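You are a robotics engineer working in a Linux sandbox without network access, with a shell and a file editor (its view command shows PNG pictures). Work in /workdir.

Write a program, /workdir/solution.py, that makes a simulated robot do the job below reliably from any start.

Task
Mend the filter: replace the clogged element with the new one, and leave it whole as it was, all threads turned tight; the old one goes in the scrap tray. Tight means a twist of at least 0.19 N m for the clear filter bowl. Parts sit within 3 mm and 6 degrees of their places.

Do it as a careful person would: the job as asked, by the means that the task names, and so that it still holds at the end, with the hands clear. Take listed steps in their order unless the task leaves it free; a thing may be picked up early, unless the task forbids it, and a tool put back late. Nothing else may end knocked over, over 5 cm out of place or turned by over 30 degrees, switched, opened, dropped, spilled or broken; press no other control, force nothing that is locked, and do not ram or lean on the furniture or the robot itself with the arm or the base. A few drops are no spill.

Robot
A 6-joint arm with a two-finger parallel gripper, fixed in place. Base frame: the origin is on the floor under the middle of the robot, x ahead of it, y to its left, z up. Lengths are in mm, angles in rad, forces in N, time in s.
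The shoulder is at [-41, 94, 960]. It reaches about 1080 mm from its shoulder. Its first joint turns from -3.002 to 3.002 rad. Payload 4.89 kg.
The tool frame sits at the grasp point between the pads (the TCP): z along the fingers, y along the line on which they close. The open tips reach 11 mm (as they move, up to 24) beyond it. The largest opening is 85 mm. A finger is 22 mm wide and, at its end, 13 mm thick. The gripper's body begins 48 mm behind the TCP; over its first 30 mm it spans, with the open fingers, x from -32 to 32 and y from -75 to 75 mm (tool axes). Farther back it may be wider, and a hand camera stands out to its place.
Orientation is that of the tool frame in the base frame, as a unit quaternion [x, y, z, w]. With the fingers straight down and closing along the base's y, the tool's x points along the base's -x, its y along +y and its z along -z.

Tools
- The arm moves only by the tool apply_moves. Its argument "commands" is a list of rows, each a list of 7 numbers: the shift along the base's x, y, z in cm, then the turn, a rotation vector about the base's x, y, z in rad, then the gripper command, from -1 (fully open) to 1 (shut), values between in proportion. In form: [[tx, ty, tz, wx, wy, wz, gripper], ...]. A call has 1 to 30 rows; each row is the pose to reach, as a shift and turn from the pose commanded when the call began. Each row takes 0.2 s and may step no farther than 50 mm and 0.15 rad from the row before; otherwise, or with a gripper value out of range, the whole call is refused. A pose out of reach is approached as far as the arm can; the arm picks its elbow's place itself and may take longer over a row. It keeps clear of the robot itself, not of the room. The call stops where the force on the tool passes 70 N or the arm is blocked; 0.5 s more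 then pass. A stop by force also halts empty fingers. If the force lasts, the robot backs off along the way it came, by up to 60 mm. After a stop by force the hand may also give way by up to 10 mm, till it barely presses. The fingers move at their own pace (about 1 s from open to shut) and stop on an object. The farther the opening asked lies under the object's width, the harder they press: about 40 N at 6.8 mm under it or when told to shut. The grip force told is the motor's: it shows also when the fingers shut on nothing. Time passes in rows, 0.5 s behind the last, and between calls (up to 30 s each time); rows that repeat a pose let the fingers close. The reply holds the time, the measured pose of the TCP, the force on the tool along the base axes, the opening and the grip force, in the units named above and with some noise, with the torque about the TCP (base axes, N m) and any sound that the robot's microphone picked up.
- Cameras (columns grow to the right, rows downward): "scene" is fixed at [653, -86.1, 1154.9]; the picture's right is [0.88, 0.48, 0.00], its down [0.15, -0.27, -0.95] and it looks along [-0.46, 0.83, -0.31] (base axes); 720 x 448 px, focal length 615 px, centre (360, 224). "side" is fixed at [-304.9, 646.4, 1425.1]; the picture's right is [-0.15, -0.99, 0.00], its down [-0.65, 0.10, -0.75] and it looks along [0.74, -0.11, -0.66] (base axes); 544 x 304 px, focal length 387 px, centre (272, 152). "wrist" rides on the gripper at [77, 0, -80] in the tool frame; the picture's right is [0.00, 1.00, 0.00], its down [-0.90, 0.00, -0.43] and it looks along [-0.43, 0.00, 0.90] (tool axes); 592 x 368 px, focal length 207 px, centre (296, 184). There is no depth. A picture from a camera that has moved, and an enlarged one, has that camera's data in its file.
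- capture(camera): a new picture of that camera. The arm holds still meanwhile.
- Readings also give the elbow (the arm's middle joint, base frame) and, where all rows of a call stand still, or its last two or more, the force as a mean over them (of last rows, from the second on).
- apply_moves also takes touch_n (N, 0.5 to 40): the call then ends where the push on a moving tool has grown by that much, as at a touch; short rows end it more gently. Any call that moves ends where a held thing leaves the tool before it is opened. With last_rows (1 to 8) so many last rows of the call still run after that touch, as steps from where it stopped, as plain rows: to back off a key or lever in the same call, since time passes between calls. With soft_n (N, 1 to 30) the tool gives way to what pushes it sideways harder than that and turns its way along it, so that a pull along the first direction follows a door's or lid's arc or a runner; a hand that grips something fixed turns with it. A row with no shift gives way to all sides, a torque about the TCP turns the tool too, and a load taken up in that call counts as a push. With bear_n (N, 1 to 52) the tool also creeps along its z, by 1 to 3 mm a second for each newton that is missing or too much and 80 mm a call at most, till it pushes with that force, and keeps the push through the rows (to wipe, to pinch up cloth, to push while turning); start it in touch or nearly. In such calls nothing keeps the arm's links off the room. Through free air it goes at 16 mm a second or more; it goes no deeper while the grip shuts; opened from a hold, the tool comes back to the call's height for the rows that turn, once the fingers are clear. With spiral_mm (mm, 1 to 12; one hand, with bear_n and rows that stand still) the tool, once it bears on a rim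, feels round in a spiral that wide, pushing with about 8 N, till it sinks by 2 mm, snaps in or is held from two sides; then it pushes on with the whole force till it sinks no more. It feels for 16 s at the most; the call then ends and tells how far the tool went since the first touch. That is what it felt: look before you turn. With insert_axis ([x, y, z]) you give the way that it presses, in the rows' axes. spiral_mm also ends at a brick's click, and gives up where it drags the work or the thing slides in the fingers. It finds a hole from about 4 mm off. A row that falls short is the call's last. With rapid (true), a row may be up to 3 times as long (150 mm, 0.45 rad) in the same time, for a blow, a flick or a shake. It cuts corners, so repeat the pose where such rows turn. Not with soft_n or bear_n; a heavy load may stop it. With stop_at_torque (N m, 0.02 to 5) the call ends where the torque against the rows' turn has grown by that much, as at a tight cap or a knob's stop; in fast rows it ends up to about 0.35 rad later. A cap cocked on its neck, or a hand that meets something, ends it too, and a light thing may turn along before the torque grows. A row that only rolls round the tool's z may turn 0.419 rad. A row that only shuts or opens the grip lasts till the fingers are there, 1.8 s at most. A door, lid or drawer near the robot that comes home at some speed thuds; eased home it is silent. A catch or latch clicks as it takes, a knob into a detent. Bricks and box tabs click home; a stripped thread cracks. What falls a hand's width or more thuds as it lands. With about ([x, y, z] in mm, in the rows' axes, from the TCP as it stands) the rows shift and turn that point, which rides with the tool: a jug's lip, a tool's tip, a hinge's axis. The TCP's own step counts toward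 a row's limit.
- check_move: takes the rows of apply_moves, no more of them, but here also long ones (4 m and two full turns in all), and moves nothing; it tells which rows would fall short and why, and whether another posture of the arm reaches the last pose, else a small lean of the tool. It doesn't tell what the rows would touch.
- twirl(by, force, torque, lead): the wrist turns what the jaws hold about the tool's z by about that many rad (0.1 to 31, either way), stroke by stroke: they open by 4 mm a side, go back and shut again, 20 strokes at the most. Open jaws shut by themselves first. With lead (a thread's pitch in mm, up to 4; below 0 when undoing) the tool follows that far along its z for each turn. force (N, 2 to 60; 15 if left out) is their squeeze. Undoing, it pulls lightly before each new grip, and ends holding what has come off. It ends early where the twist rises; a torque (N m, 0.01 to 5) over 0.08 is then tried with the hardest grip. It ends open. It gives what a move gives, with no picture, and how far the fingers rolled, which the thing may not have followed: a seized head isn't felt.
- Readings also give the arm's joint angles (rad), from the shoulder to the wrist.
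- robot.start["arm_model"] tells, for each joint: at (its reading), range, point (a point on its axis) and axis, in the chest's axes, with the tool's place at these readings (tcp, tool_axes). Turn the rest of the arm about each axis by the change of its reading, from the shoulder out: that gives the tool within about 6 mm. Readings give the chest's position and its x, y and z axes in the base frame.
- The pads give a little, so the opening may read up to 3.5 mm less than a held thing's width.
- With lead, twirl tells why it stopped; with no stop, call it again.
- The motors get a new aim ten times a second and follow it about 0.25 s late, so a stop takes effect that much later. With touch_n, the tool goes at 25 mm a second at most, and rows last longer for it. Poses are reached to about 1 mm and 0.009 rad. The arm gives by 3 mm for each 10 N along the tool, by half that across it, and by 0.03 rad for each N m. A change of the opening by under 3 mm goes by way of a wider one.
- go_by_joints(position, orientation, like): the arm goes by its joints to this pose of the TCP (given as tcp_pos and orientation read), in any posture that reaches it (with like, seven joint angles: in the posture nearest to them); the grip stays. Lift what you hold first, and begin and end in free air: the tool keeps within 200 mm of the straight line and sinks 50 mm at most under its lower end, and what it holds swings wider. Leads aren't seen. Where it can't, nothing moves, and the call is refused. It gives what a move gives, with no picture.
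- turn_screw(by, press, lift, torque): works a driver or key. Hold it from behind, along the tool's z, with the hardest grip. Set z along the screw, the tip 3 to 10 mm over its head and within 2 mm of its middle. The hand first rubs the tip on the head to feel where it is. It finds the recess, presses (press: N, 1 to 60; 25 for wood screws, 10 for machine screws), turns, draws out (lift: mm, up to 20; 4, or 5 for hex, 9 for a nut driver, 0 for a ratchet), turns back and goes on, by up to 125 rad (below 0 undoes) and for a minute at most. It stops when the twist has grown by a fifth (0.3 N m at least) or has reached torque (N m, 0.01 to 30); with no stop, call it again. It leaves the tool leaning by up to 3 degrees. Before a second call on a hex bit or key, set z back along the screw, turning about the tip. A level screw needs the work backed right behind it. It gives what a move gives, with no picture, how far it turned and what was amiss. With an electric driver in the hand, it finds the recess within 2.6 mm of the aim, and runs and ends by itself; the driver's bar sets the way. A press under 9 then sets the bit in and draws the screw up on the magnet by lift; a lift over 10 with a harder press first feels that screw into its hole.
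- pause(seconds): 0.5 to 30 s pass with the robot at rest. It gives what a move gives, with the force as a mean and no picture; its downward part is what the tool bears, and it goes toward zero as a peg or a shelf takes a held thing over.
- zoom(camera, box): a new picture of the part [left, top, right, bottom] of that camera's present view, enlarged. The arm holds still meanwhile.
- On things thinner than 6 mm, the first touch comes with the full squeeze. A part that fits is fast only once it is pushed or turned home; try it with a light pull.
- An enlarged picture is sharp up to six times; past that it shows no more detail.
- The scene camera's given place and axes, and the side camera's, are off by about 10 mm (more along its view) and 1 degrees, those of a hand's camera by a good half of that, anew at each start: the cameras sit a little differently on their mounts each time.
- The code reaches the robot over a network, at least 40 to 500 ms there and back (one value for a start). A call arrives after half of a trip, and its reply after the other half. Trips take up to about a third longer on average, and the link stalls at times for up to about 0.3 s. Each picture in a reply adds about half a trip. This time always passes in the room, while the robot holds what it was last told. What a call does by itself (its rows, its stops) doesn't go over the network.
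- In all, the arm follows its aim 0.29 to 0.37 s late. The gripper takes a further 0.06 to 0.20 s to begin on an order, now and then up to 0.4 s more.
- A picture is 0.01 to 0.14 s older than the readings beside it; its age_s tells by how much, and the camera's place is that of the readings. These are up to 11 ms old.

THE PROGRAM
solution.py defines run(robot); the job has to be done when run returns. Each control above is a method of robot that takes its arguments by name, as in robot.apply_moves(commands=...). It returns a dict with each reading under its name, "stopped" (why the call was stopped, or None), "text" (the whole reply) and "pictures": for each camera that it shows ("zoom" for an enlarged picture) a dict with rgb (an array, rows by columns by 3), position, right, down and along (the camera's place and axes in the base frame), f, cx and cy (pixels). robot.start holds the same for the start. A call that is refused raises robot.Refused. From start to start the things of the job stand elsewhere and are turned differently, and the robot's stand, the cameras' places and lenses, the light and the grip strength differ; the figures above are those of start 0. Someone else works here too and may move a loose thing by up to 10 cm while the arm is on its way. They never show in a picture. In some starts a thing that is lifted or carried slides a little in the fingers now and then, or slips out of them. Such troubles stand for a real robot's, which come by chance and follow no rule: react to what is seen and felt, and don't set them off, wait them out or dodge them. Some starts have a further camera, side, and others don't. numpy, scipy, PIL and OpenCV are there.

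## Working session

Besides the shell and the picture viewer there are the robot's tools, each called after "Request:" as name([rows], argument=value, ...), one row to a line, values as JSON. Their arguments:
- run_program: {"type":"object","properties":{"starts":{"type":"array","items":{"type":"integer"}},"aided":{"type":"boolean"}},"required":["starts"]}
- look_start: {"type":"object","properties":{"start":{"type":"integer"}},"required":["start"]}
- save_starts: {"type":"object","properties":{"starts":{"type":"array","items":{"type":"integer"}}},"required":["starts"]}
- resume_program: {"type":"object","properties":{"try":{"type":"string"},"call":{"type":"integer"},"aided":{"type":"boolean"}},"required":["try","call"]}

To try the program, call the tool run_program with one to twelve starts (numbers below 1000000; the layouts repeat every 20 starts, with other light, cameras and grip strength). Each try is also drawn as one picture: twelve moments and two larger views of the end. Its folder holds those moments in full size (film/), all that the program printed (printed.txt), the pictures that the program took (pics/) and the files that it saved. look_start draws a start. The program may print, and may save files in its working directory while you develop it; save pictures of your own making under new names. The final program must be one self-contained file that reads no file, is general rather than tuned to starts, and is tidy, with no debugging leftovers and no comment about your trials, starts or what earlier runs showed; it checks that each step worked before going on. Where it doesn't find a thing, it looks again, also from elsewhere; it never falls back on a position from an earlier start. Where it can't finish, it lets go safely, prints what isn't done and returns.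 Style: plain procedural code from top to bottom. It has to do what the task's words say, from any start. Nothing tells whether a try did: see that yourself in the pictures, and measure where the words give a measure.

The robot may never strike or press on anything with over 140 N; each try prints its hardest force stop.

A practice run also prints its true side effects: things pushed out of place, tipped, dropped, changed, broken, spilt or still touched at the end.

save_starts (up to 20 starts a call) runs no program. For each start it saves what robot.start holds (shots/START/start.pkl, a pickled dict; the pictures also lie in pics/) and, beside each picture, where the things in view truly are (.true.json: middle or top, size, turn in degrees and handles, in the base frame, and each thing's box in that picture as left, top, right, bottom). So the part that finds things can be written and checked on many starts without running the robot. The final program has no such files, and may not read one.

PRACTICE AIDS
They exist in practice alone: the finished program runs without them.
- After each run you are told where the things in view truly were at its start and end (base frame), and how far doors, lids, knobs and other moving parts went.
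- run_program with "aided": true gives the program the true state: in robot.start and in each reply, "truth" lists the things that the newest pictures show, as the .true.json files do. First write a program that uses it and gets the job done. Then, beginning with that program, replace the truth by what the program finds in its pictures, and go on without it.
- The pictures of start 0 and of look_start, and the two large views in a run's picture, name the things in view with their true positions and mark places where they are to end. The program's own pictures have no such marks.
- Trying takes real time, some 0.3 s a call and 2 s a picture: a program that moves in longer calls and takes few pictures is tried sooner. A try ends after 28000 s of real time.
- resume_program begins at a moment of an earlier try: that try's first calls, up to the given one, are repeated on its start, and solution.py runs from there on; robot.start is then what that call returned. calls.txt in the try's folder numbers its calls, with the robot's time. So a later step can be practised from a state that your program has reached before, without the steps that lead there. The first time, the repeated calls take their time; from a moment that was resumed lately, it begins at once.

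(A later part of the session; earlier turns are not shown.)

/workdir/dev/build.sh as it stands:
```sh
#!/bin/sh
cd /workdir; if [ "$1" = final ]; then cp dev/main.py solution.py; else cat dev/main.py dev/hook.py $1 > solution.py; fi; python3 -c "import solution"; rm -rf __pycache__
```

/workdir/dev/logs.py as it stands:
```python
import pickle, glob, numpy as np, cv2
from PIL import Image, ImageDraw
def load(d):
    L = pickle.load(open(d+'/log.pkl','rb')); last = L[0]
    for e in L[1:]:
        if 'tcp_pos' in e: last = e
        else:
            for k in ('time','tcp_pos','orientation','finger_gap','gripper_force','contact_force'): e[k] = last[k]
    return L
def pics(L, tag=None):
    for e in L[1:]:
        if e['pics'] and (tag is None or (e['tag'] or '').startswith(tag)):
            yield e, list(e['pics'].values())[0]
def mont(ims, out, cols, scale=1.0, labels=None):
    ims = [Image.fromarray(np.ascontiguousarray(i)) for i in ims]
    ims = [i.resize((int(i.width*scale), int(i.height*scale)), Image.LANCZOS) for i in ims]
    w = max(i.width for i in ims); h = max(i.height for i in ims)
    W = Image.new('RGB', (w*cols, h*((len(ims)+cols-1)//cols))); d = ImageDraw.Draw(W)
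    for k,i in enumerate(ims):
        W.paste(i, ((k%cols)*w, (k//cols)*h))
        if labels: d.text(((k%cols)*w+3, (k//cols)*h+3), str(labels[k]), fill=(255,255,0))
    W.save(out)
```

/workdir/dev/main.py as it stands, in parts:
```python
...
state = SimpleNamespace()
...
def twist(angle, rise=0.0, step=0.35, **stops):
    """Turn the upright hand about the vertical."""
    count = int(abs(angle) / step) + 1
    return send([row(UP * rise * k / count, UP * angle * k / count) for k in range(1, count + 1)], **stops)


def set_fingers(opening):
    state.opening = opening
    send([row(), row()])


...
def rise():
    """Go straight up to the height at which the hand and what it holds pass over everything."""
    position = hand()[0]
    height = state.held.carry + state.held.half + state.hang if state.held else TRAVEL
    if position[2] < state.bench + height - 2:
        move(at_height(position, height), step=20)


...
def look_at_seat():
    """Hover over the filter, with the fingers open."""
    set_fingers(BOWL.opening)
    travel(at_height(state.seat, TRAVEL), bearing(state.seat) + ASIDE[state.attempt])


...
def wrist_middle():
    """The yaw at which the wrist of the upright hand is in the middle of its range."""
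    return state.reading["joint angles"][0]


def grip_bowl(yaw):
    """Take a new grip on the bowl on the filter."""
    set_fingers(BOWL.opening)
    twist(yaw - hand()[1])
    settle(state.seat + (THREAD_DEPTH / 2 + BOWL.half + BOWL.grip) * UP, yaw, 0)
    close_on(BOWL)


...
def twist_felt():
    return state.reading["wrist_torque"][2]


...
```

Request:
run_program(starts=[72,73,74,75,76,77,78,79,80,81,82,83], aided=true)

```text
start 72: the program ran to its end; ended at 320 s after 194 calls; force stops 0; side effects: none; picture: runs/021_start72/film.png
truly, at the start (base frame, mm): new element middle [286.0, 622.0, 767.0], turned -11.0 degrees; clear filter bowl middle [440.0, 685.0, 804.0], turned 0.0 degrees; clogged element middle [440.0, 685.0, 799.0], turned 0.0 degrees; scrap tray top [625.0, 625.0, 744.0], turned 0.0 degrees
truly, at the end (base frame, mm): new element middle [440.0, 685.0, 799.0], turned 10.0 degrees; clear filter bowl middle [440.0, 685.0, 804.0], turned -11.0 degrees; clogged element middle [626.0, 627.0, 771.0], turned 45.0 degrees; scrap tray top [625.0, 625.0, 744.0], turned 0.0 degrees; scrap tray middle [625.0, 625.0, 755.0], turned 0.0 degrees
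The filter is mended.

start 73: the program ran to its end; ended at 287 s after 190 calls; force stops 0; side effects: none; picture: runs/021_start73/film.png
truly, at the start (base frame, mm): new element middle [717.0, 570.0, 767.0], turned -9.0 degrees; clear filter bowl middle [540.0, 535.0, 804.0], turned 0.0 degrees; clogged element middle [540.0, 535.0, 799.0], turned 0.0 degrees; scrap tray top [725.0, 475.0, 744.0], turned 0.0 degrees; thick washer middle [27.0, 502.0, 759.0], turned 0.0 degrees; orange suction cup middle [50.0, 565.0, 762.0], turned -90.0 degrees; wooden parts board middle [-25.0, 535.0, 749.0], turned 0.0 degrees
truly, at the end (base frame, mm): new element middle [541.0, 535.0, 799.0], turned -61.0 degrees; clear filter bowl middle [540.0, 535.0, 804.0], turned -13.0 degrees; clogged element middle [727.0, 476.0, 771.0], turned 57.0 degrees; scrap tray top [725.0, 475.0, 744.0], turned 0.0 degrees; scrap tray middle [725.0, 475.0, 755.0], turned 0.0 degrees
The filter is mended.

start 74: the program ran to its end; ended at 304 s after 198 calls; force stops 0; side effects: none; picture: runs/021_start74/film.png
truly, at the start (base frame, mm): new element middle [302.0, 666.0, 767.0], turned 45.0 degrees; clear filter bowl middle [390.0, 685.0, 804.0], turned 0.0 degrees; clogged element middle [390.0, 685.0, 799.0], turned 0.0 degrees; scrap tray top [575.0, 625.0, 744.0], turned 0.0 degrees
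truly, at the end (base frame, mm): new element middle [390.0, 686.0, 799.0], turned 54.0 degrees; clear filter bowl middle [390.0, 685.0, 804.0], turned -13.0 degrees; clogged element middle [575.0, 625.0, 771.0], turned 41.0 degrees; scrap tray top [575.0, 625.0, 744.0], turned 0.0 degrees; scrap tray middle [575.0, 625.0, 755.0], turned 0.0 degrees
The filter is mended.

start 75: the program ran to its end; ended at 300 s after 188 calls; force stops 0; side effects: none; picture: runs/021_start75/film.png
truly, at the start (base frame, mm): new element middle [459.0, 650.0, 767.0], turned 49.0 degrees; clear filter bowl middle [540.0, 585.0, 804.0], turned 0.0 degrees; clogged element middle [540.0, 585.0, 799.0], turned 0.0 degrees; scrap tray top [494.0, 488.0, 744.0], turned -11.0 degrees; scrap tray middle [494.0, 488.0, 755.0], turned -11.0 degrees
truly, at the end (base frame, mm): new element middle [540.0, 585.0, 799.0], turned -3.0 degrees; clear filter bowl middle [540.0, 585.0, 804.0], turned 10.0 degrees; clogged element middle [496.0, 487.0, 771.0], turned -32.0 degrees; scrap tray top [494.0, 488.0, 744.0], turned -11.0 degrees; scrap tray middle [494.0, 488.0, 755.0], turned -11.0 degrees
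The filter is mended.

start 76: the program ran to its end; ended at 274 s after 192 calls; force stops 0; side effects: none; picture: runs/021_start76/film.png
truly, at the start (base frame, mm): new element middle [326.0, 543.0, 767.0], turned -171.0 degrees; clear filter bowl middle [440.0, 535.0, 804.0], turned 0.0 degrees; clogged element middle [440.0, 535.0, 799.0], turned 0.0 degrees; scrap tray top [625.0, 475.0, 744.0], turned 0.0 degrees
truly, at the end (base frame, mm): new element middle [440.0, 535.0, 799.0], turned 104.0 degrees; clear filter bowl middle [440.0, 535.0, 804.0], turned -9.0 degrees; clogged element middle [626.0, 477.0, 771.0], turned 36.0 degrees; scrap tray top [625.0, 475.0, 744.0], turned 0.0 degrees; scrap tray middle [625.0, 475.0, 755.0], turned 0.0 degrees
The filter is mended.

start 77: the program ran to its end; ended at 299 s after 193 calls; force stops 0; side effects: none; picture: runs/021_start77/film.png
truly, at the start (base frame, mm): new element middle [208.0, 580.0, 767.0], turned -78.0 degrees; clear filter bowl middle [340.0, 585.0, 804.0], turned 0.0 degrees; clogged element middle [340.0, 585.0, 799.0], turned 0.0 degrees; scrap tray top [525.0, 525.0, 744.0], turned 0.0 degrees
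truly, at the end (base frame, mm): new element middle [340.0, 585.0, 799.0], turned -73.0 degrees; clear filter bowl middle [340.0, 585.0, 804.0], turned -8.0 degrees; clogged element middle [526.0, 524.0, 771.0], turned 56.0 degrees; scrap tray top [525.0, 525.0, 744.0], turned 0.0 degrees; scrap tray middle [525.0, 525.0, 755.0], turned 0.0 degrees
The filter is mended.

start 78: the program ran to its end; ended at 268 s after 185 calls; force stops 0; side effects: none; picture: runs/021_start78/film.png
truly, at the start (base frame, mm): new element middle [321.0, 703.0, 767.0], turned -62.0 degrees; clear filter bowl middle [490.0, 635.0, 804.0], turned 0.0 degrees; clogged element middle [490.0, 635.0, 799.0], turned 0.0 degrees; scrap tray top [675.0, 575.0, 744.0], turned 0.0 degrees
truly, at the end (base frame, mm): new element middle [490.0, 635.0, 799.0], turned -76.0 degrees; clear filter bowl middle [490.0, 635.0, 804.0], turned -14.0 degrees; clogged element middle [674.0, 577.0, 771.0], turned 19.0 degrees; scrap tray top [675.0, 575.0, 744.0], turned 0.0 degrees; scrap tray middle [675.0, 575.0, 755.0], turned 0.0 degrees
The filter is mended.

start 79: the program ran to its end; ended at 353 s after 201 calls; force stops 0; side effects: none; picture: runs/021_start79/film.png
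truly, at the start (base frame, mm): new element middle [534.0, 763.0, 767.0], turned -73.0 degrees; clear filter bowl middle [490.0, 635.0, 804.0], turned 0.0 degrees; clogged element middle [490.0, 635.0, 799.0], turned 0.0 degrees; scrap tray top [391.0, 552.0, 744.0], turned -179.0 degrees; thick washer middle [-23.0, 602.0, 759.0], turned 0.0 degrees; scrap tray middle [391.0, 552.0, 755.0], turned -179.0 degrees; orange suction cup middle [0.0, 665.0, 762.0], turned -90.0 degrees; wooden parts board middle [-75.0, 635.0, 749.0], turned 0.0 degrees
truly, at the end (base frame, mm): new element middle [490.0, 635.0, 799.0], turned -30.0 degrees; clear filter bowl middle [490.0, 635.0, 804.0], turned -45.0 degrees; clogged element middle [390.0, 553.0, 771.0], turned 34.0 degrees; scrap tray top [391.0, 552.0, 744.0], turned -179.0 degrees; scrap tray middle [391.0, 552.0, 755.0], turned -179.0 degrees
The filter is mended.

start 80: the program ran to its end; ended at 302 s after 196 calls; force stops 0; side effects: none; picture: runs/021_start80/film.png
truly, at the start (base frame, mm): new element middle [112.0, 707.0, 767.0], turned 103.0 degrees; clear filter bowl middle [340.0, 685.0, 804.0], turned 0.0 degrees; clogged element middle [340.0, 685.0, 799.0], turned 0.0 degrees; scrap tray top [525.0, 625.0, 744.0], turned 0.0 degrees
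truly, at the end (base frame, mm): new element middle [340.0, 685.0, 799.0], turned 84.0 degrees; clear filter bowl middle [340.0, 685.0, 804.0], turned -2.0 degrees; clogged element middle [526.0, 624.0, 771.0], turned 22.0 degrees; scrap tray top [525.0, 625.0, 744.0], turned 0.0 degrees; scrap tray middle [525.0, 625.0, 755.0], turned 0.0 degrees
The filter is mended.

start 81: the program ran to its end; ended at 312 s after 215 calls; force stops 0; side effects: none; picture: runs/021_start81/film.png
truly, at the start (base frame, mm): new element middle [312.0, 749.0, 767.0], turned -28.0 degrees; clear filter bowl middle [440.0, 735.0, 804.0], turned 0.0 degrees; clogged element middle [440.0, 735.0, 799.0], turned 0.0 degrees; scrap tray top [625.0, 675.0, 744.0], turned 0.0 degrees; thick washer middle [-73.0, 702.0, 759.0], turned 0.0 degrees; orange suction cup middle [-50.0, 765.0, 762.0], turned -90.0 degrees; wooden parts board middle [-125.0, 735.0, 749.0], turned 0.0 degrees
truly, at the end (base frame, mm): new element middle [440.0, 735.0, 799.0], turned -73.0 degrees; clear filter bowl middle [440.0, 735.0, 804.0], turned -12.0 degrees; clogged element middle [626.0, 674.0, 771.0], turned 45.0 degrees; scrap tray top [625.0, 675.0, 744.0], turned 0.0 degrees; scrap tray middle [625.0, 675.0, 755.0], turned 0.0 degrees
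The filter is mended.

start 82: the program ran to its end; ended at 304 s after 186 calls; force stops 0; side effects: none; picture: runs/021_start82/film.png
truly, at the start (base frame, mm): new element middle [497.0, 409.0, 767.0], turned -103.0 degrees; clear filter bowl middle [440.0, 535.0, 804.0], turned 0.0 degrees; clogged element middle [440.0, 535.0, 799.0], turned 0.0 degrees; scrap tray top [625.0, 475.0, 744.0], turned 0.0 degrees; orange suction cup middle [-50.0, 565.0, 762.0], turned -90.0 degrees; scrap tray middle [625.0, 475.0, 755.0], turned 0.0 degrees; thick washer middle [-73.0, 502.0, 759.0], turned 0.0 degrees
truly, at the end (base frame, mm): new element middle [440.0, 535.0, 799.0], turned -108.0 degrees; clear filter bowl middle [440.0, 535.0, 804.0], turned -18.0 degrees; clogged element middle [626.0, 477.0, 771.0], turned 49.0 degrees; scrap tray top [625.0, 475.0, 744.0], turned 0.0 degrees; scrap tray middle [625.0, 475.0, 755.0], turned 0.0 degrees
The filter is mended.

start 83: the program ran to its end; ended at 266 s after 190 calls; force stops 0; side effects: none; picture: runs/021_start83/film.png
truly, at the start (base frame, mm): new element middle [388.0, 620.0, 767.0], turned 97.0 degrees; clear filter bowl middle [540.0, 535.0, 804.0], turned 0.0 degrees; clogged element middle [540.0, 535.0, 799.0], turned 0.0 degrees; scrap tray top [725.0, 475.0, 744.0], turned 0.0 degrees; thick washer middle [27.0, 502.0, 759.0], turned 0.0 degrees; orange suction cup middle [50.0, 565.0, 762.0], turned -90.0 degrees; wooden parts board middle [-25.0, 535.0, 749.0], turned 0.0 degrees; gripper flange middle [-240.0, 505.0, 777.0], turned 0.0 degrees
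truly, at the end (base frame, mm): new element middle [540.0, 535.0, 799.0], turned 83.0 degrees; clear filter bowl middle [540.0, 535.0, 804.0], turned -14.0 degrees; clogged element middle [726.0, 476.0, 771.0], turned 57.0 degrees; scrap tray top [725.0, 475.0, 744.0], turned 0.0 degrees; scrap tray middle [725.0, 475.0, 755.0], turned 0.0 degrees
The filter is mended.
```

```bash
cd /workdir; python3 - <<'E'
import sys; sys.path.insert(0,'dev')
from logs import *
for d in sorted(glob.glob('runs/021_*')):
    L=load(d)
    t=[round(e['wrist_torque'][2],2) for e in L[1:] if 'tighten' in (e['tag'] or '')]
    s=[(round(e['wrist_torque'][2],2),bool(e['stopped'])) for e in L[1:] if (e['tag'] or '').endswith('screw_on/twist/send')]
    fm=max(np.linalg.norm(e['contact_force']) for e in L[1:] if 'contact_force' in e)
    snd=set(str(e.get(k)) for e in L[1:] for k in e if 'sound' in k.lower() and e.get(k))
    print(d[-7:], s, t, 'Fmax %.0f'%fm, snd)
E
grep -il "crack\|thud" runs/021_*/calls.txt; head -c 600 runs/021_start72/calls.txt
```

```text
start72 [(0.06, False), (0.07, False), (-0.23, True)] [0.23, 0.27, 0.33, 0.36] Fmax 7 set()
start73 [(0.06, False), (0.04, False), (-0.24, True)] [0.25, 0.27, 0.35, 0.35] Fmax 5 set()
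start74 [(0.05, False), (0.01, False), (-0.19, True)] [0.24, 0.26, 0.32, 0.37] Fmax 8 set()
start75 [(0.04, False), (0.06, False), (-0.22, True)] [0.21, 0.32, 0.33, 0.33] Fmax 8 set()
start76 [(0.02, False), (0.06, False), (-0.27, True)] [0.27, 0.29, 0.35] Fmax 5 set()
start77 [(0.04, False), (0.02, False), (-0.22, True)] [0.26, 0.27, 0.36, 0.36] Fmax 6 set()
start78 [(0.01, False), (0.04, False), (-0.21, True)] [0.29, 0.29, 0.32, 0.39] Fmax 5 set()
start79 [(-0.02, False), (0.04, False), (-0.2, True)] [0.24, 0.27, 0.32, 0.36] Fmax 6 set()
start80 [(0.04, False), (0.07, False), (-0.2, True)] [0.28, 0.3, 0.35] Fmax 7 set()
start81 [(0.01, False), (0.05, False), (-0.17, True)] [0.22, 0.29, 0.29, 0.34] Fmax 5 set()
start82 [(0.06, False), (0.05, False), (-0.23, True)] [0.27, 0.27, 0.31, 0.33] Fmax 8 set()
start83 [(0.02, False), (0.0, False), (-0.21, True)] [0.29, 0.28, 0.3, 0.35] Fmax 5 set()
1 1.3 s apply_moves
2 1.6 s capture
3 2.7 s capture
4 4.4 s check_move
5 6.9 s apply_moves
6 7.1 s capture
7 7.8 s zoom
8 10.3 s apply_moves
9 10.6 s zoom
10 13.4 s apply_moves
11 13.7 s zoom
12 17.6 s apply_moves
13 17.8 s zoom
14 21.5 s apply_moves
15 21.8 s zoom
16 25.6 s apply_moves
17 25.9 s zoom
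18 26.6 s check_move
19 28.3 s apply_moves
20 33.3 s apply_moves
21 34.6 s apply_moves
22 34.9 s capture
23 36.8 s apply_moves
24 38.6 s apply_moves
25 38.8 s zoom
26 40.5 s apply_moves
27 43.4 s apply_moves
28 45.4 s apply_moves
29 48.0 s apply_moves
30 50.2 s apply_moves
31 54.2 s apply_moves
3
```

```bash
cd /workdir; cat > dev/breakaway.py <<'E'

_run1 = run
def run(robot):
    _run1(robot)
    state.attempt = 0; look_at_seat(); grip_bowl(wrist_middle() - 1.0); out = []
    for _ in range(9):
        twist(0.025); out.append(round(-twist_felt(), 2))
    print('undoing twist', out)
    set_fingers(72); rise()
E
dev/build.sh dev/breakaway.py
```

```text
(no output)
```

Request:
run_program(starts=[84,85,86,87], aided=true)

```text
start 84: the program ran to its end; ended at 345 s after 212 calls; force stops 0; side effects: none; picture: runs/022_start84/film.png
truly, at the start (base frame, mm): new element middle [214.0, 594.0, 767.0], turned 174.0 degrees; clear filter bowl middle [390.0, 735.0, 804.0], turned 0.0 degrees; clogged element middle [390.0, 735.0, 799.0], turned 0.0 degrees; scrap tray top [575.0, 675.0, 744.0], turned 0.0 degrees
truly, at the end (base frame, mm): new element middle [390.0, 734.0, 799.0], turned 165.0 degrees; clear filter bowl middle [390.0, 735.0, 804.0], turned 1.0 degrees; clogged element middle [574.0, 675.0, 771.0], turned 54.0 degrees; scrap tray top [575.0, 675.0, 744.0], turned 0.0 degrees; scrap tray middle [575.0, 675.0, 755.0], turned 0.0 degrees
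The filter is mended.
undoing twist [0.31, 0.29, 0.26, 0.25, 0.26, 0.26, 0.24, 0.24, 0.15]

start 85: the program ran to its end; ended at 334 s after 231 calls; force stops 0; side effects: none; picture: runs/022_start85/film.png
truly, at the start (base frame, mm): new element middle [430.0, 601.0, 767.0], turned 115.0 degrees; clear filter bowl middle [540.0, 585.0, 804.0], turned 0.0 degrees; clogged element middle [540.0, 585.0, 799.0], turned 0.0 degrees; scrap tray top [454.0, 459.0, 744.0], turned -3.0 degrees; thick washer middle [27.0, 552.0, 759.0], turned 0.0 degrees; orange suction cup middle [50.0, 615.0, 762.0], turned -90.0 degrees; wooden parts board middle [-25.0, 585.0, 749.0], turned 0.0 degrees; gripper flange middle [-240.0, 555.0, 777.0], turned 0.0 degrees
truly, at the end (base frame, mm): new element middle [540.0, 585.0, 799.0], turned 63.0 degrees; clear filter bowl middle [540.0, 585.0, 804.0], turned -34.0 degrees; clogged element middle [455.0, 458.0, 771.0], turned -14.0 degrees; scrap tray top [454.0, 459.0, 744.0], turned -3.0 degrees; scrap tray middle [454.0, 459.0, 755.0], turned -3.0 degrees
The filter is mended.
undoing twist [0.33, 0.34, 0.31, 0.29, 0.28, 0.26, 0.28, 0.18, 0.19]

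start 86: the program ran to its end; ended at 292 s after 204 calls; force stops 0; side effects: none; picture: runs/022_start86/film.png
truly, at the start (base frame, mm): new element middle [488.0, 463.0, 767.0], turned 5.0 degrees; clear filter bowl middle [490.0, 585.0, 804.0], turned 0.0 degrees; clogged element middle [490.0, 585.0, 799.0], turned 0.0 degrees; scrap tray top [675.0, 525.0, 744.0], turned 0.0 degrees
truly, at the end (base frame, mm): new element middle [490.0, 585.0, 799.0], turned -33.0 degrees; clear filter bowl middle [490.0, 585.0, 804.0], turned 0.0 degrees; clogged element middle [674.0, 524.0, 771.0], turned 21.0 degrees; scrap tray top [675.0, 525.0, 744.0], turned 0.0 degrees; scrap tray middle [675.0, 525.0, 755.0], turned 0.0 degrees
The filter is mended.
undoing twist [0.35, 0.31, 0.3, 0.31, 0.28, 0.22, 0.25, 0.19, 0.16]

start 87: the program ran to its end; ended at 323 s after 239 calls; force stops 0; side effects: none; picture: runs/022_start87/film.png
truly, at the start (base frame, mm): new element middle [364.0, 657.0, 767.0], turned 163.0 degrees; clear filter bowl middle [340.0, 535.0, 804.0], turned 0.0 degrees; clogged element middle [340.0, 535.0, 799.0], turned 0.0 degrees; scrap tray top [525.0, 475.0, 744.0], turned 0.0 degrees; orange suction cup middle [-150.0, 565.0, 762.0], turned -90.0 degrees; thick washer middle [-173.0, 502.0, 759.0], turned 0.0 degrees; wooden parts board middle [-225.0, 535.0, 749.0], turned 0.0 degrees
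truly, at the end (base frame, mm): new element middle [340.0, 535.0, 799.0], turned 167.0 degrees; clear filter bowl middle [340.0, 535.0, 804.0], turned 2.0 degrees; clogged element middle [526.0, 476.0, 771.0], turned 58.0 degrees; scrap tray top [525.0, 475.0, 744.0], turned 0.0 degrees; scrap tray middle [525.0, 475.0, 755.0], turned 0.0 degrees
The filter is mended.
undoing twist [0.36, 0.38, 0.31, 0.27, 0.26, 0.26, 0.23, 0.2, 0.25]
```

```bash
cd /workdir; dev/build.sh final; cmp solution.py dev/main.py && echo same; grep -n -i "truth\|open(\|pickle\|debug\|start [0-9]\|runs/\|trial\|TODO" solution.py; grep -n "print(" solution.py; python3 - <<'E'
import ast,collections
src=open('/workdir/solution.py').read(); t=ast.parse(src)
names=collections.Counter(n.id for n in ast.walk(t) if isinstance(n,ast.Name) and isinstance(n.ctx,ast.Load))
defs=[n.name for n in t.body if isinstance(n,(ast.FunctionDef,ast.ClassDef))]
consts=[x.id for n in t.body if isinstance(n,ast.Assign) for tg in n.targets for x in ast.walk(tg) if isinstance(x,ast.Name)]
imps=[(a.asname or a.name) for n in t.body if isinstance(n,(ast.Import,ast.ImportFrom)) for a in n.names]
print('unused:',[d for d in defs+consts+imps if not names[d]])
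E
```

```text
same
950:                print(f"While trying to {title}: {trouble}")
953:            print("Not done:", "; ".join(title for title, _ in steps[index:]))
955:    print("The filter is mended.")
unused: ['run']
```

Request:
run_program(starts=[108,109,110,111,112,113,114,115,116,117,118,119])

```text
start 108: the program ran to its end; ended at 301 s after 191 calls; force stops 0; side effects: none; picture: runs/023_start108/film.png
truly, at the start (base frame, mm): new element middle [353.0, 556.0, 767.0], turned 158.0 degrees; clear filter bowl middle [540.0, 585.0, 804.0], turned 0.0 degrees; clogged element middle [540.0, 585.0, 799.0], turned 0.0 degrees; scrap tray top [725.0, 525.0, 744.0], turned 0.0 degrees
truly, at the end (base frame, mm): new element middle [540.0, 585.0, 799.0], turned 161.0 degrees; clear filter bowl middle [540.0, 585.0, 804.0], turned -17.0 degrees; clogged element middle [725.0, 527.0, 771.0], turned 24.0 degrees; scrap tray top [725.0, 525.0, 744.0], turned 0.0 degrees; scrap tray middle [725.0, 525.0, 755.0], turned 0.0 degrees
The filter is mended.

start 109: the program ran to its end; ended at 283 s after 191 calls; force stops 0; side effects: none; picture: runs/023_start109/film.png
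truly, at the start (base frame, mm): new element middle [436.0, 496.0, 767.0], turned 137.0 degrees; clear filter bowl middle [390.0, 635.0, 804.0], turned 0.0 degrees; clogged element middle [390.0, 635.0, 799.0], turned 0.0 degrees; scrap tray top [575.0, 575.0, 744.0], turned 0.0 degrees
truly, at the end (base frame, mm): new element middle [390.0, 635.0, 799.0], turned 133.0 degrees; clear filter bowl middle [390.0, 635.0, 804.0], turned -8.0 degrees; clogged element middle [574.0, 576.0, 771.0], turned 28.0 degrees; scrap tray top [575.0, 575.0, 744.0], turned 0.0 degrees; scrap tray middle [575.0, 575.0, 755.0], turned 0.0 degrees
The filter is mended.

start 110: the program ran to its end; ended at 276 s after 188 calls; force stops 0; side effects: none; picture: runs/023_start110/film.png
truly, at the start (base frame, mm): new element middle [459.0, 451.0, 767.0], turned 123.0 degrees; clear filter bowl middle [490.0, 535.0, 804.0], turned 0.0 degrees; clogged element middle [490.0, 535.0, 799.0], turned 0.0 degrees; scrap tray top [675.0, 475.0, 744.0], turned 0.0 degrees; scrap tray middle [675.0, 475.0, 755.0], turned 0.0 degrees
truly, at the end (base frame, mm): new element middle [490.0, 534.0, 799.0], turned 141.0 degrees; clear filter bowl middle [490.0, 535.0, 804.0], turned -10.0 degrees; clogged element middle [674.0, 477.0, 771.0], turned 23.0 degrees; scrap tray top [675.0, 475.0, 744.0], turned 0.0 degrees; scrap tray middle [675.0, 475.0, 755.0], turned 0.0 degrees
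The filter is mended.

start 111: the program ran to its end; ended at 329 s after 205 calls; force stops 0; side effects: none; picture: runs/023_start111/film.png
truly, at the start (base frame, mm): new element middle [372.0, 715.0, 767.0], turned -43.0 degrees; clear filter bowl middle [490.0, 635.0, 804.0], turned 0.0 degrees; clogged element middle [490.0, 635.0, 799.0], turned 0.0 degrees; scrap tray top [675.0, 575.0, 744.0], turned 0.0 degrees; orange suction cup middle [0.0, 665.0, 762.0], turned -90.0 degrees
truly, at the end (base frame, mm): new element middle [491.0, 635.0, 799.0], turned -77.0 degrees; clear filter bowl middle [490.0, 635.0, 804.0], turned -14.0 degrees; clogged element middle [674.0, 576.0, 771.0], turned 48.0 degrees; scrap tray top [675.0, 575.0, 744.0], turned 0.0 degrees; scrap tray middle [675.0, 575.0, 755.0], turned 0.0 degrees
The filter is mended.

start 112: the program ran to its end; ended at 289 s after 193 calls; force stops 0; side effects: none; picture: runs/023_start112/film.png
truly, at the start (base frame, mm): new element middle [286.0, 622.0, 767.0], turned -11.0 degrees; clear filter bowl middle [440.0, 685.0, 804.0], turned 0.0 degrees; clogged element middle [440.0, 685.0, 799.0], turned 0.0 degrees; scrap tray top [625.0, 625.0, 744.0], turned 0.0 degrees; scrap tray middle [625.0, 625.0, 755.0], turned 0.0 degrees
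truly, at the end (base frame, mm): new element middle [440.0, 685.0, 799.0], turned 10.0 degrees; clear filter bowl middle [440.0, 685.0, 804.0], turned -11.0 degrees; clogged element middle [626.0, 625.0, 771.0], turned 59.0 degrees; scrap tray top [625.0, 625.0, 744.0], turned 0.0 degrees; scrap tray middle [625.0, 625.0, 755.0], turned 0.0 degrees
The filter is mended.

start 113: the program ran to its end; ended at 285 s after 199 calls; force stops 0; side effects: none; picture: runs/023_start113/film.png
truly, at the start (base frame, mm): new element middle [717.0, 569.0, 767.0], turned -9.0 degrees; clear filter bowl middle [540.0, 535.0, 804.0], turned 0.0 degrees; clogged element middle [540.0, 535.0, 799.0], turned 0.0 degrees; scrap tray top [725.0, 475.0, 744.0], turned 0.0 degrees; thick washer middle [27.0, 502.0, 759.0], turned 0.0 degrees; orange suction cup middle [50.0, 565.0, 762.0], turned -90.0 degrees; wooden parts board middle [-25.0, 535.0, 749.0], turned 0.0 degrees
truly, at the end (base frame, mm): new element middle [540.0, 535.0, 799.0], turned -61.0 degrees; clear filter bowl middle [540.0, 535.0, 804.0], turned -3.0 degrees; clogged element middle [725.0, 477.0, 771.0], turned 18.0 degrees; scrap tray top [726.0, 475.0, 744.0], turned 0.0 degrees; scrap tray middle [726.0, 475.0, 755.0], turned 0.0 degrees
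The filter is mended.

start 114: the program ran to its end; ended at 296 s after 207 calls; force stops 0; side effects: none; picture: runs/023_start114/film.png
truly, at the start (base frame, mm): new element middle [302.0, 666.0, 767.0], turned 45.0 degrees; clear filter bowl middle [390.0, 685.0, 804.0], turned 0.0 degrees; clogged element middle [390.0, 685.0, 799.0], turned 0.0 degrees; scrap tray top [575.0, 625.0, 744.0], turned 0.0 degrees
truly, at the end (base frame, mm): new element middle [390.0, 685.0, 799.0], turned 53.0 degrees; clear filter bowl middle [390.0, 685.0, 804.0], turned -30.0 degrees; clogged element middle [574.0, 625.0, 771.0], turned 18.0 degrees; scrap tray top [575.0, 625.0, 744.0], turned 0.0 degrees; scrap tray middle [575.0, 625.0, 755.0], turned 0.0 degrees
The filter is mended.

start 115: the program ran to its end; ended at 278 s after 196 calls; force stops 0; side effects: none; picture: runs/023_start115/film.png
truly, at the start (base frame, mm): new element middle [459.0, 650.0, 767.0], turned 49.0 degrees; clear filter bowl middle [540.0, 585.0, 804.0], turned 0.0 degrees; clogged element middle [540.0, 585.0, 799.0], turned 0.0 degrees; scrap tray top [494.0, 488.0, 744.0], turned -11.0 degrees; thick washer middle [27.0, 552.0, 759.0], turned 0.0 degrees; orange suction cup middle [50.0, 615.0, 762.0], turned -90.0 degrees; wooden parts board middle [-25.0, 585.0, 749.0], turned 0.0 degrees; scrap tray middle [494.0, 488.0, 755.0], turned -11.0 degrees
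truly, at the end (base frame, mm): new element middle [540.0, 584.0, 799.0], turned 117.0 degrees; clear filter bowl middle [540.0, 585.0, 804.0], turned -25.0 degrees; clogged element middle [495.0, 488.0, 771.0], turned -31.0 degrees; scrap tray top [494.0, 488.0, 744.0], turned -11.0 degrees; scrap tray middle [494.0, 488.0, 755.0], turned -11.0 degrees
The filter is mended.

start 116: the program ran to its end; ended at 263 s after 183 calls; force stops 0; side effects: none; picture: runs/023_start116/film.png
truly, at the start (base frame, mm): new element middle [326.0, 543.0, 767.0], turned -171.0 degrees; clear filter bowl middle [440.0, 535.0, 804.0], turned 0.0 degrees; clogged element middle [440.0, 535.0, 799.0], turned 0.0 degrees; scrap tray top [625.0, 475.0, 744.0], turned 0.0 degrees; scrap tray middle [625.0, 475.0, 755.0], turned 0.0 degrees
truly, at the end (base frame, mm): new element middle [440.0, 535.0, 799.0], turned -166.0 degrees; clear filter bowl middle [440.0, 535.0, 804.0], turned -13.0 degrees; clogged element middle [625.0, 477.0, 771.0], turned 13.0 degrees; scrap tray top [625.0, 475.0, 744.0], turned 0.0 degrees; scrap tray middle [625.0, 475.0, 755.0], turned 0.0 degrees
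The filter is mended.

start 117: the program ran to its end; ended at 266 s after 187 calls; force stops 0; side effects: none; picture: runs/023_start117/film.png
truly, at the start (base frame, mm): new element middle [209.0, 580.0, 767.0], turned -78.0 degrees; clear filter bowl middle [340.0, 585.0, 804.0], turned 0.0 degrees; clogged element middle [340.0, 585.0, 799.0], turned 0.0 degrees; scrap tray top [525.0, 525.0, 744.0], turned 0.0 degrees; orange suction cup middle [-150.0, 615.0, 762.0], turned -90.0 degrees; thick washer middle [-173.0, 552.0, 759.0], turned 0.0 degrees; wooden parts board middle [-225.0, 585.0, 749.0], turned 0.0 degrees
truly, at the end (base frame, mm): new element middle [340.0, 585.0, 799.0], turned -73.0 degrees; clear filter bowl middle [340.0, 585.0, 804.0], turned -8.0 degrees; clogged element middle [525.0, 524.0, 771.0], turned 25.0 degrees; scrap tray top [525.0, 525.0, 744.0], turned 0.0 degrees; scrap tray middle [525.0, 525.0, 755.0], turned 0.0 degrees
The filter is mended.

start 118: the program ran to its end; ended at 278 s after 210 calls; force stops 0; side effects: none; picture: runs/023_start118/film.png
truly, at the start (base frame, mm): new element middle [321.0, 703.0, 767.0], turned -62.0 degrees; clear filter bowl middle [490.0, 635.0, 804.0], turned 0.0 degrees; clogged element middle [490.0, 635.0, 799.0], turned 0.0 degrees; scrap tray top [675.0, 575.0, 744.0], turned 0.0 degrees
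truly, at the end (base frame, mm): new element middle [490.0, 634.0, 799.0], turned -103.0 degrees; clear filter bowl middle [490.0, 635.0, 804.0], turned -12.0 degrees; clogged element middle [674.0, 577.0, 771.0], turned 34.0 degrees; scrap tray top [675.0, 575.0, 744.0], turned 0.0 degrees; scrap tray middle [675.0, 575.0, 755.0], turned 0.0 degrees
The filter is mended.

start 119: the program ran to its end; ended at 316 s after 226 calls; force stops 0; side effects: none; picture: runs/023_start119/film.png
truly, at the start (base frame, mm): new element middle [534.0, 763.0, 767.0], turned -73.0 degrees; clear filter bowl middle [490.0, 635.0, 804.0], turned 0.0 degrees; clogged element middle [490.0, 635.0, 799.0], turned 0.0 degrees; scrap tray top [391.0, 552.0, 744.0], turned -179.0 degrees; thick washer middle [-23.0, 602.0, 759.0], turned 0.0 degrees; orange suction cup middle [0.0, 665.0, 762.0], turned -90.0 degrees; scrap tray middle [391.0, 552.0, 755.0], turned -179.0 degrees; wooden parts board middle [-75.0, 635.0, 749.0], turned 0.0 degrees
truly, at the end (base frame, mm): new element middle [490.0, 635.0, 799.0], turned -82.0 degrees; clear filter bowl middle [490.0, 635.0, 804.0], turned -44.0 degrees; clogged element middle [390.0, 554.0, 771.0], turned 34.0 degrees; scrap tray top [391.0, 553.0, 744.0], turned -179.0 degrees; scrap tray middle [391.0, 553.0, 755.0], turned -179.0 degrees
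The filter is mended.
```

View /workdir/runs/023_start113/film.png

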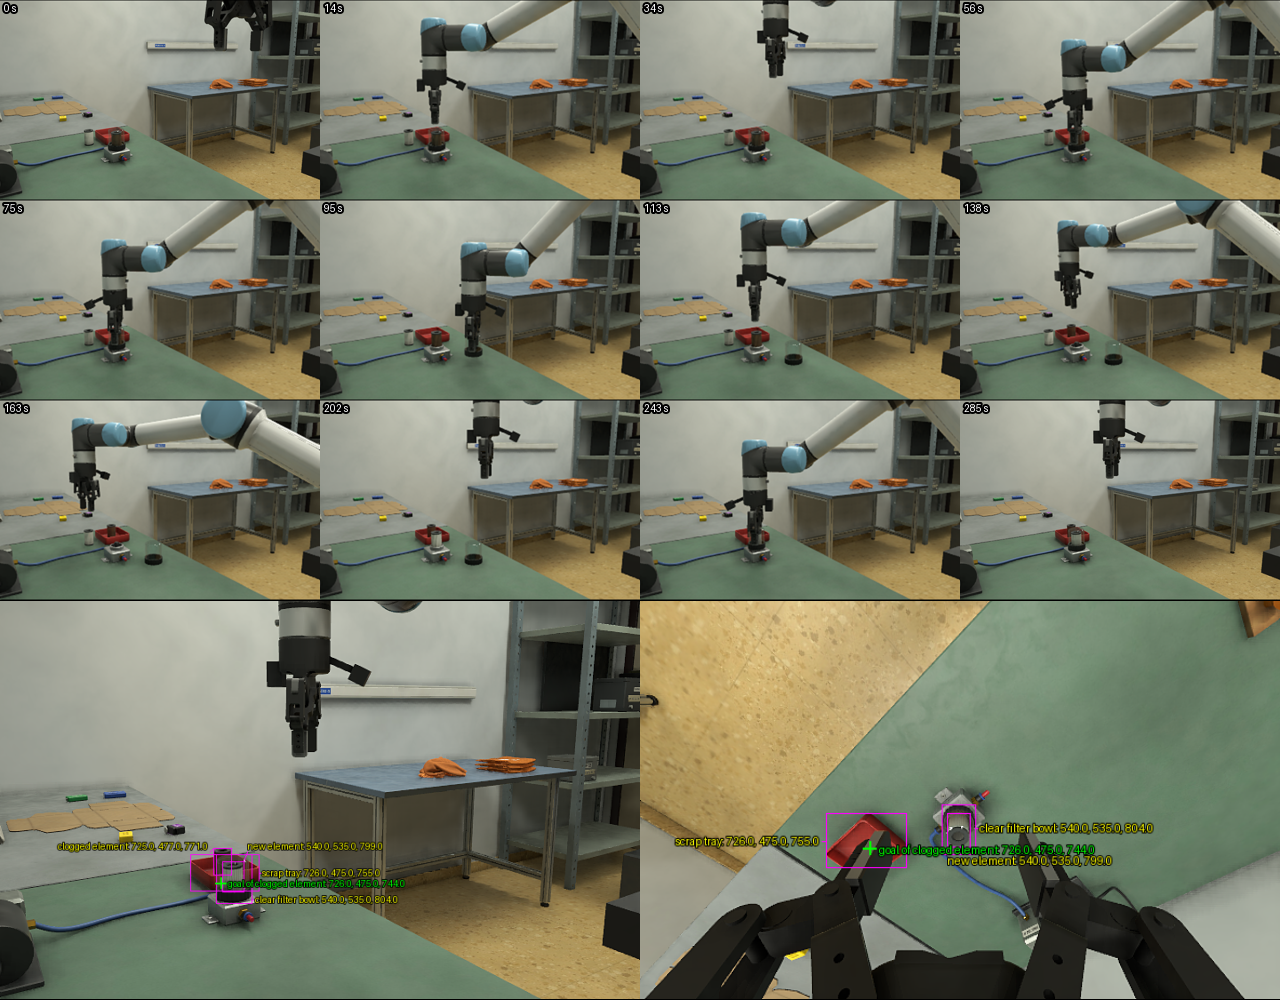

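Request:
run_program(starts=[120,121,122,123,124,125,126,127,133,139,145,155])

```text
start 120: the program ran to its end; ended at 306 s after 191 calls; force stops 0; side effects: none; picture: runs/024_start120/film.png
truly, at the start (base frame, mm): new element middle [112.0, 707.0, 767.0], turned 103.0 degrees; clear filter bowl middle [340.0, 685.0, 804.0], turned 0.0 degrees; clogged element middle [340.0, 685.0, 799.0], turned 0.0 degrees; scrap tray top [525.0, 625.0, 744.0], turned 0.0 degrees
truly, at the end (base frame, mm): new element middle [340.0, 685.0, 799.0], turned 84.0 degrees; clear filter bowl middle [340.0, 685.0, 804.0], turned -14.0 degrees; clogged element middle [527.0, 626.0, 771.0], turned 22.0 degrees; scrap tray top [525.0, 625.0, 744.0], turned 0.0 degrees; scrap tray middle [525.0, 625.0, 755.0], turned 0.0 degrees
The filter is mended.

start 121: the program ran to its end; ended at 272 s after 195 calls; force stops 0; side effects: none; picture: runs/024_start121/film.png
truly, at the start (base frame, mm): new element middle [312.0, 749.0, 767.0], turned -28.0 degrees; clear filter bowl middle [440.0, 735.0, 804.0], turned 0.0 degrees; clogged element middle [440.0, 735.0, 799.0], turned 0.0 degrees; scrap tray top [625.0, 675.0, 744.0], turned 0.0 degrees; thick washer middle [-73.0, 702.0, 759.0], turned 0.0 degrees; wooden parts board middle [-125.0, 735.0, 749.0], turned 0.0 degrees; orange suction cup middle [-50.0, 765.0, 762.0], turned -90.0 degrees; gripper flange middle [-340.0, 705.0, 777.0], turned 0.0 degrees
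truly, at the end (base frame, mm): new element middle [440.0, 735.0, 799.0], turned -7.0 degrees; clear filter bowl middle [440.0, 735.0, 804.0], turned -11.0 degrees; clogged element middle [626.0, 674.0, 771.0], turned 27.0 degrees; scrap tray top [625.0, 675.0, 744.0], turned 0.0 degrees; scrap tray middle [625.0, 675.0, 755.0], turned 0.0 degrees
The filter is mended.

start 122: the program ran to its end; ended at 293 s after 192 calls; force stops 0; side effects: none; picture: runs/024_start122/film.png
truly, at the start (base frame, mm): new element middle [497.0, 409.0, 767.0], turned -103.0 degrees; clear filter bowl middle [440.0, 535.0, 804.0], turned 0.0 degrees; clogged element middle [440.0, 535.0, 799.0], turned 0.0 degrees; scrap tray top [625.0, 475.0, 744.0], turned 0.0 degrees; orange suction cup middle [-50.0, 565.0, 762.0], turned -90.0 degrees; thick washer middle [-73.0, 502.0, 759.0], turned 0.0 degrees; wooden parts board middle [-125.0, 535.0, 749.0], turned 0.0 degrees
truly, at the end (base frame, mm): new element middle [441.0, 535.0, 799.0], turned -108.0 degrees; clear filter bowl middle [440.0, 535.0, 804.0], turned -11.0 degrees; clogged element middle [626.0, 474.0, 771.0], turned 11.0 degrees; scrap tray top [625.0, 475.0, 744.0], turned 0.0 degrees; scrap tray middle [625.0, 475.0, 755.0], turned 0.0 degrees
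The filter is mended.

start 123: the program ran to its end; ended at 310 s after 228 calls; force stops 0; side effects: none; picture: runs/024_start123/film.png
truly, at the start (base frame, mm): new element middle [388.0, 620.0, 767.0], turned 97.0 degrees; clear filter bowl middle [540.0, 535.0, 804.0], turned 0.0 degrees; clogged element middle [540.0, 535.0, 799.0], turned 0.0 degrees; scrap tray top [725.0, 475.0, 744.0], turned 0.0 degrees; orange suction cup middle [50.0, 565.0, 762.0], turned -90.0 degrees; thick washer middle [27.0, 502.0, 759.0], turned 0.0 degrees
truly, at the end (base frame, mm): new element middle [540.0, 535.0, 799.0], turned 85.0 degrees; clear filter bowl middle [540.0, 535.0, 804.0], turned -13.0 degrees; clogged element middle [726.0, 476.0, 771.0], turned 27.0 degrees; scrap tray top [725.0, 475.0, 744.0], turned 0.0 degrees; scrap tray middle [725.0, 475.0, 755.0], turned 0.0 degrees
While trying to fit the new element: the new element left the fingers
The filter is mended.

start 124: the program ran to its end; ended at 272 s after 203 calls; force stops 0; side effects: none; picture: runs/024_start124/film.png
truly, at the start (base frame, mm): new element middle [214.0, 594.0, 767.0], turned 174.0 degrees; clear filter bowl middle [390.0, 735.0, 804.0], turned 0.0 degrees; clogged element middle [390.0, 735.0, 799.0], turned 0.0 degrees; scrap tray top [575.0, 675.0, 744.0], turned 0.0 degrees
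truly, at the end (base frame, mm): new element middle [391.0, 735.0, 799.0], turned 165.0 degrees; clear filter bowl middle [390.0, 735.0, 804.0], turned -14.0 degrees; clogged element middle [574.0, 673.0, 771.0], turned 24.0 degrees; scrap tray top [575.0, 675.0, 744.0], turned 0.0 degrees; scrap tray middle [575.0, 675.0, 755.0], turned 0.0 degrees
The filter is mended.

start 125: the program ran to its end; ended at 305 s after 205 calls; force stops 0; side effects: none; picture: runs/024_start125/film.png
truly, at the start (base frame, mm): new element middle [430.0, 601.0, 767.0], turned 115.0 degrees; clear filter bowl middle [540.0, 585.0, 804.0], turned 0.0 degrees; clogged element middle [540.0, 585.0, 799.0], turned 0.0 degrees; scrap tray top [454.0, 459.0, 744.0], turned -3.0 degrees; scrap tray middle [454.0, 459.0, 755.0], turned -3.0 degrees
truly, at the end (base frame, mm): new element middle [541.0, 585.0, 799.0], turned 123.0 degrees; clear filter bowl middle [540.0, 585.0, 804.0], turned -60.0 degrees; clogged element middle [456.0, 458.0, 771.0], turned 114.0 degrees; scrap tray top [454.0, 459.0, 744.0], turned -3.0 degrees; scrap tray middle [454.0, 459.0, 755.0], turned -3.0 degrees
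The filter is mended.

start 126: the program ran to its end; ended at 302 s after 195 calls; force stops 0; side effects: none; picture: runs/024_start126/film.png
truly, at the start (base frame, mm): new element middle [488.0, 463.0, 767.0], turned 5.0 degrees; clear filter bowl middle [490.0, 585.0, 804.0], turned 0.0 degrees; clogged element middle [490.0, 585.0, 799.0], turned 0.0 degrees; scrap tray top [675.0, 525.0, 744.0], turned 0.0 degrees
truly, at the end (base frame, mm): new element middle [490.0, 585.0, 799.0], turned -33.0 degrees; clear filter bowl middle [490.0, 585.0, 804.0], turned -15.0 degrees; clogged element middle [676.0, 526.0, 771.0], turned 21.0 degrees; scrap tray top [675.0, 525.0, 744.0], turned 0.0 degrees; scrap tray middle [675.0, 525.0, 755.0], turned 0.0 degrees
The filter is mended.

start 127: the program ran to its end; ended at 301 s after 200 calls; force stops 0; side effects: none; picture: runs/024_start127/film.png
truly, at the start (base frame, mm): new element middle [364.0, 657.0, 767.0], turned 163.0 degrees; clear filter bowl middle [340.0, 535.0, 804.0], turned 0.0 degrees; clogged element middle [340.0, 535.0, 799.0], turned 0.0 degrees; scrap tray top [525.0, 475.0, 744.0], turned 0.0 degrees; scrap tray middle [525.0, 475.0, 755.0], turned 0.0 degrees
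truly, at the end (base frame, mm): new element middle [340.0, 535.0, 799.0], turned -169.0 degrees; clear filter bowl middle [340.0, 535.0, 804.0], turned -12.0 degrees; clogged element middle [525.0, 477.0, 771.0], turned 17.0 degrees; scrap tray top [525.0, 475.0, 744.0], turned 0.0 degrees; scrap tray middle [525.0, 475.0, 755.0], turned 0.0 degrees
The filter is mended.

start 133: the program ran to its end; ended at 328 s after 218 calls; force stops 0; side effects: none; picture: runs/024_start133/film.png
truly, at the start (base frame, mm): new element middle [717.0, 569.0, 767.0], turned -9.0 degrees; clear filter bowl middle [540.0, 535.0, 804.0], turned 0.0 degrees; clogged element middle [540.0, 535.0, 799.0], turned 0.0 degrees; scrap tray top [725.0, 475.0, 744.0], turned 0.0 degrees
truly, at the end (base frame, mm): new element middle [540.0, 535.0, 799.0], turned 2.0 degrees; clear filter bowl middle [540.0, 535.0, 804.0], turned -16.0 degrees; clogged element middle [726.0, 476.0, 771.0], turned 42.0 degrees; scrap tray top [725.0, 475.0, 744.0], turned 0.0 degrees; scrap tray middle [725.0, 475.0, 755.0], turned 0.0 degrees
The filter is mended.

start 139: the program ran to its end; ended at 383 s after 223 calls; force stops 0; side effects: none; picture: runs/024_start139/film.png
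truly, at the start (base frame, mm): new element middle [534.0, 763.0, 767.0], turned -73.0 degrees; clear filter bowl middle [490.0, 635.0, 804.0], turned 0.0 degrees; clogged element middle [490.0, 635.0, 799.0], turned 0.0 degrees; scrap tray top [391.0, 552.0, 744.0], turned -179.0 degrees
truly, at the end (base frame, mm): new element middle [490.0, 635.0, 799.0], turned -109.0 degrees; clear filter bowl middle [490.0, 635.0, 804.0], turned -42.0 degrees; clogged element middle [390.0, 553.0, 771.0], turned 34.0 degrees; scrap tray top [391.0, 552.0, 744.0], turned -179.0 degrees; scrap tray middle [391.0, 552.0, 755.0], turned -179.0 degrees
The filter is mended.

start 145: the program ran to its end; ended at 276 s after 202 calls; force stops 0; side effects: none; picture: runs/024_start145/film.png
truly, at the start (base frame, mm): new element middle [430.0, 601.0, 767.0], turned 115.0 degrees; clear filter bowl middle [540.0, 585.0, 804.0], turned 0.0 degrees; clogged element middle [540.0, 585.0, 799.0], turned 0.0 degrees; scrap tray top [454.0, 459.0, 744.0], turned -3.0 degrees; thick washer middle [27.0, 552.0, 759.0], turned 0.0 degrees; orange suction cup middle [50.0, 615.0, 762.0], turned -90.0 degrees; wooden parts board middle [-25.0, 585.0, 749.0], turned 0.0 degrees; gripper flange middle [-240.0, 555.0, 777.0], turned 0.0 degrees
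truly, at the end (base frame, mm): new element middle [540.0, 584.0, 799.0], turned 139.0 degrees; clear filter bowl middle [540.0, 585.0, 804.0], turned -44.0 degrees; clogged element middle [453.0, 459.0, 771.0], turned -24.0 degrees; scrap tray top [454.0, 459.0, 744.0], turned -3.0 degrees; scrap tray middle [454.0, 459.0, 755.0], turned -3.0 degrees
The filter is mended.

start 155: the program ran to its end; ended at 323 s after 195 calls; force stops 0; side effects: none; picture: runs/024_start155/film.png
truly, at the start (base frame, mm): new element middle [459.0, 650.0, 767.0], turned 49.0 degrees; clear filter bowl middle [540.0, 585.0, 804.0], turned 0.0 degrees; clogged element middle [540.0, 585.0, 799.0], turned 0.0 degrees; scrap tray top [494.0, 488.0, 744.0], turned -11.0 degrees; scrap tray middle [494.0, 488.0, 755.0], turned -11.0 degrees
truly, at the end (base frame, mm): new element middle [540.0, 584.0, 799.0], turned 117.0 degrees; clear filter bowl middle [540.0, 585.0, 804.0], turned -37.0 degrees; clogged element middle [494.0, 488.0, 771.0], turned -31.0 degrees; scrap tray top [494.0, 488.0, 744.0], turned -11.0 degrees; scrap tray middle [494.0, 488.0, 755.0], turned -11.0 degrees
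The filter is mended.
```

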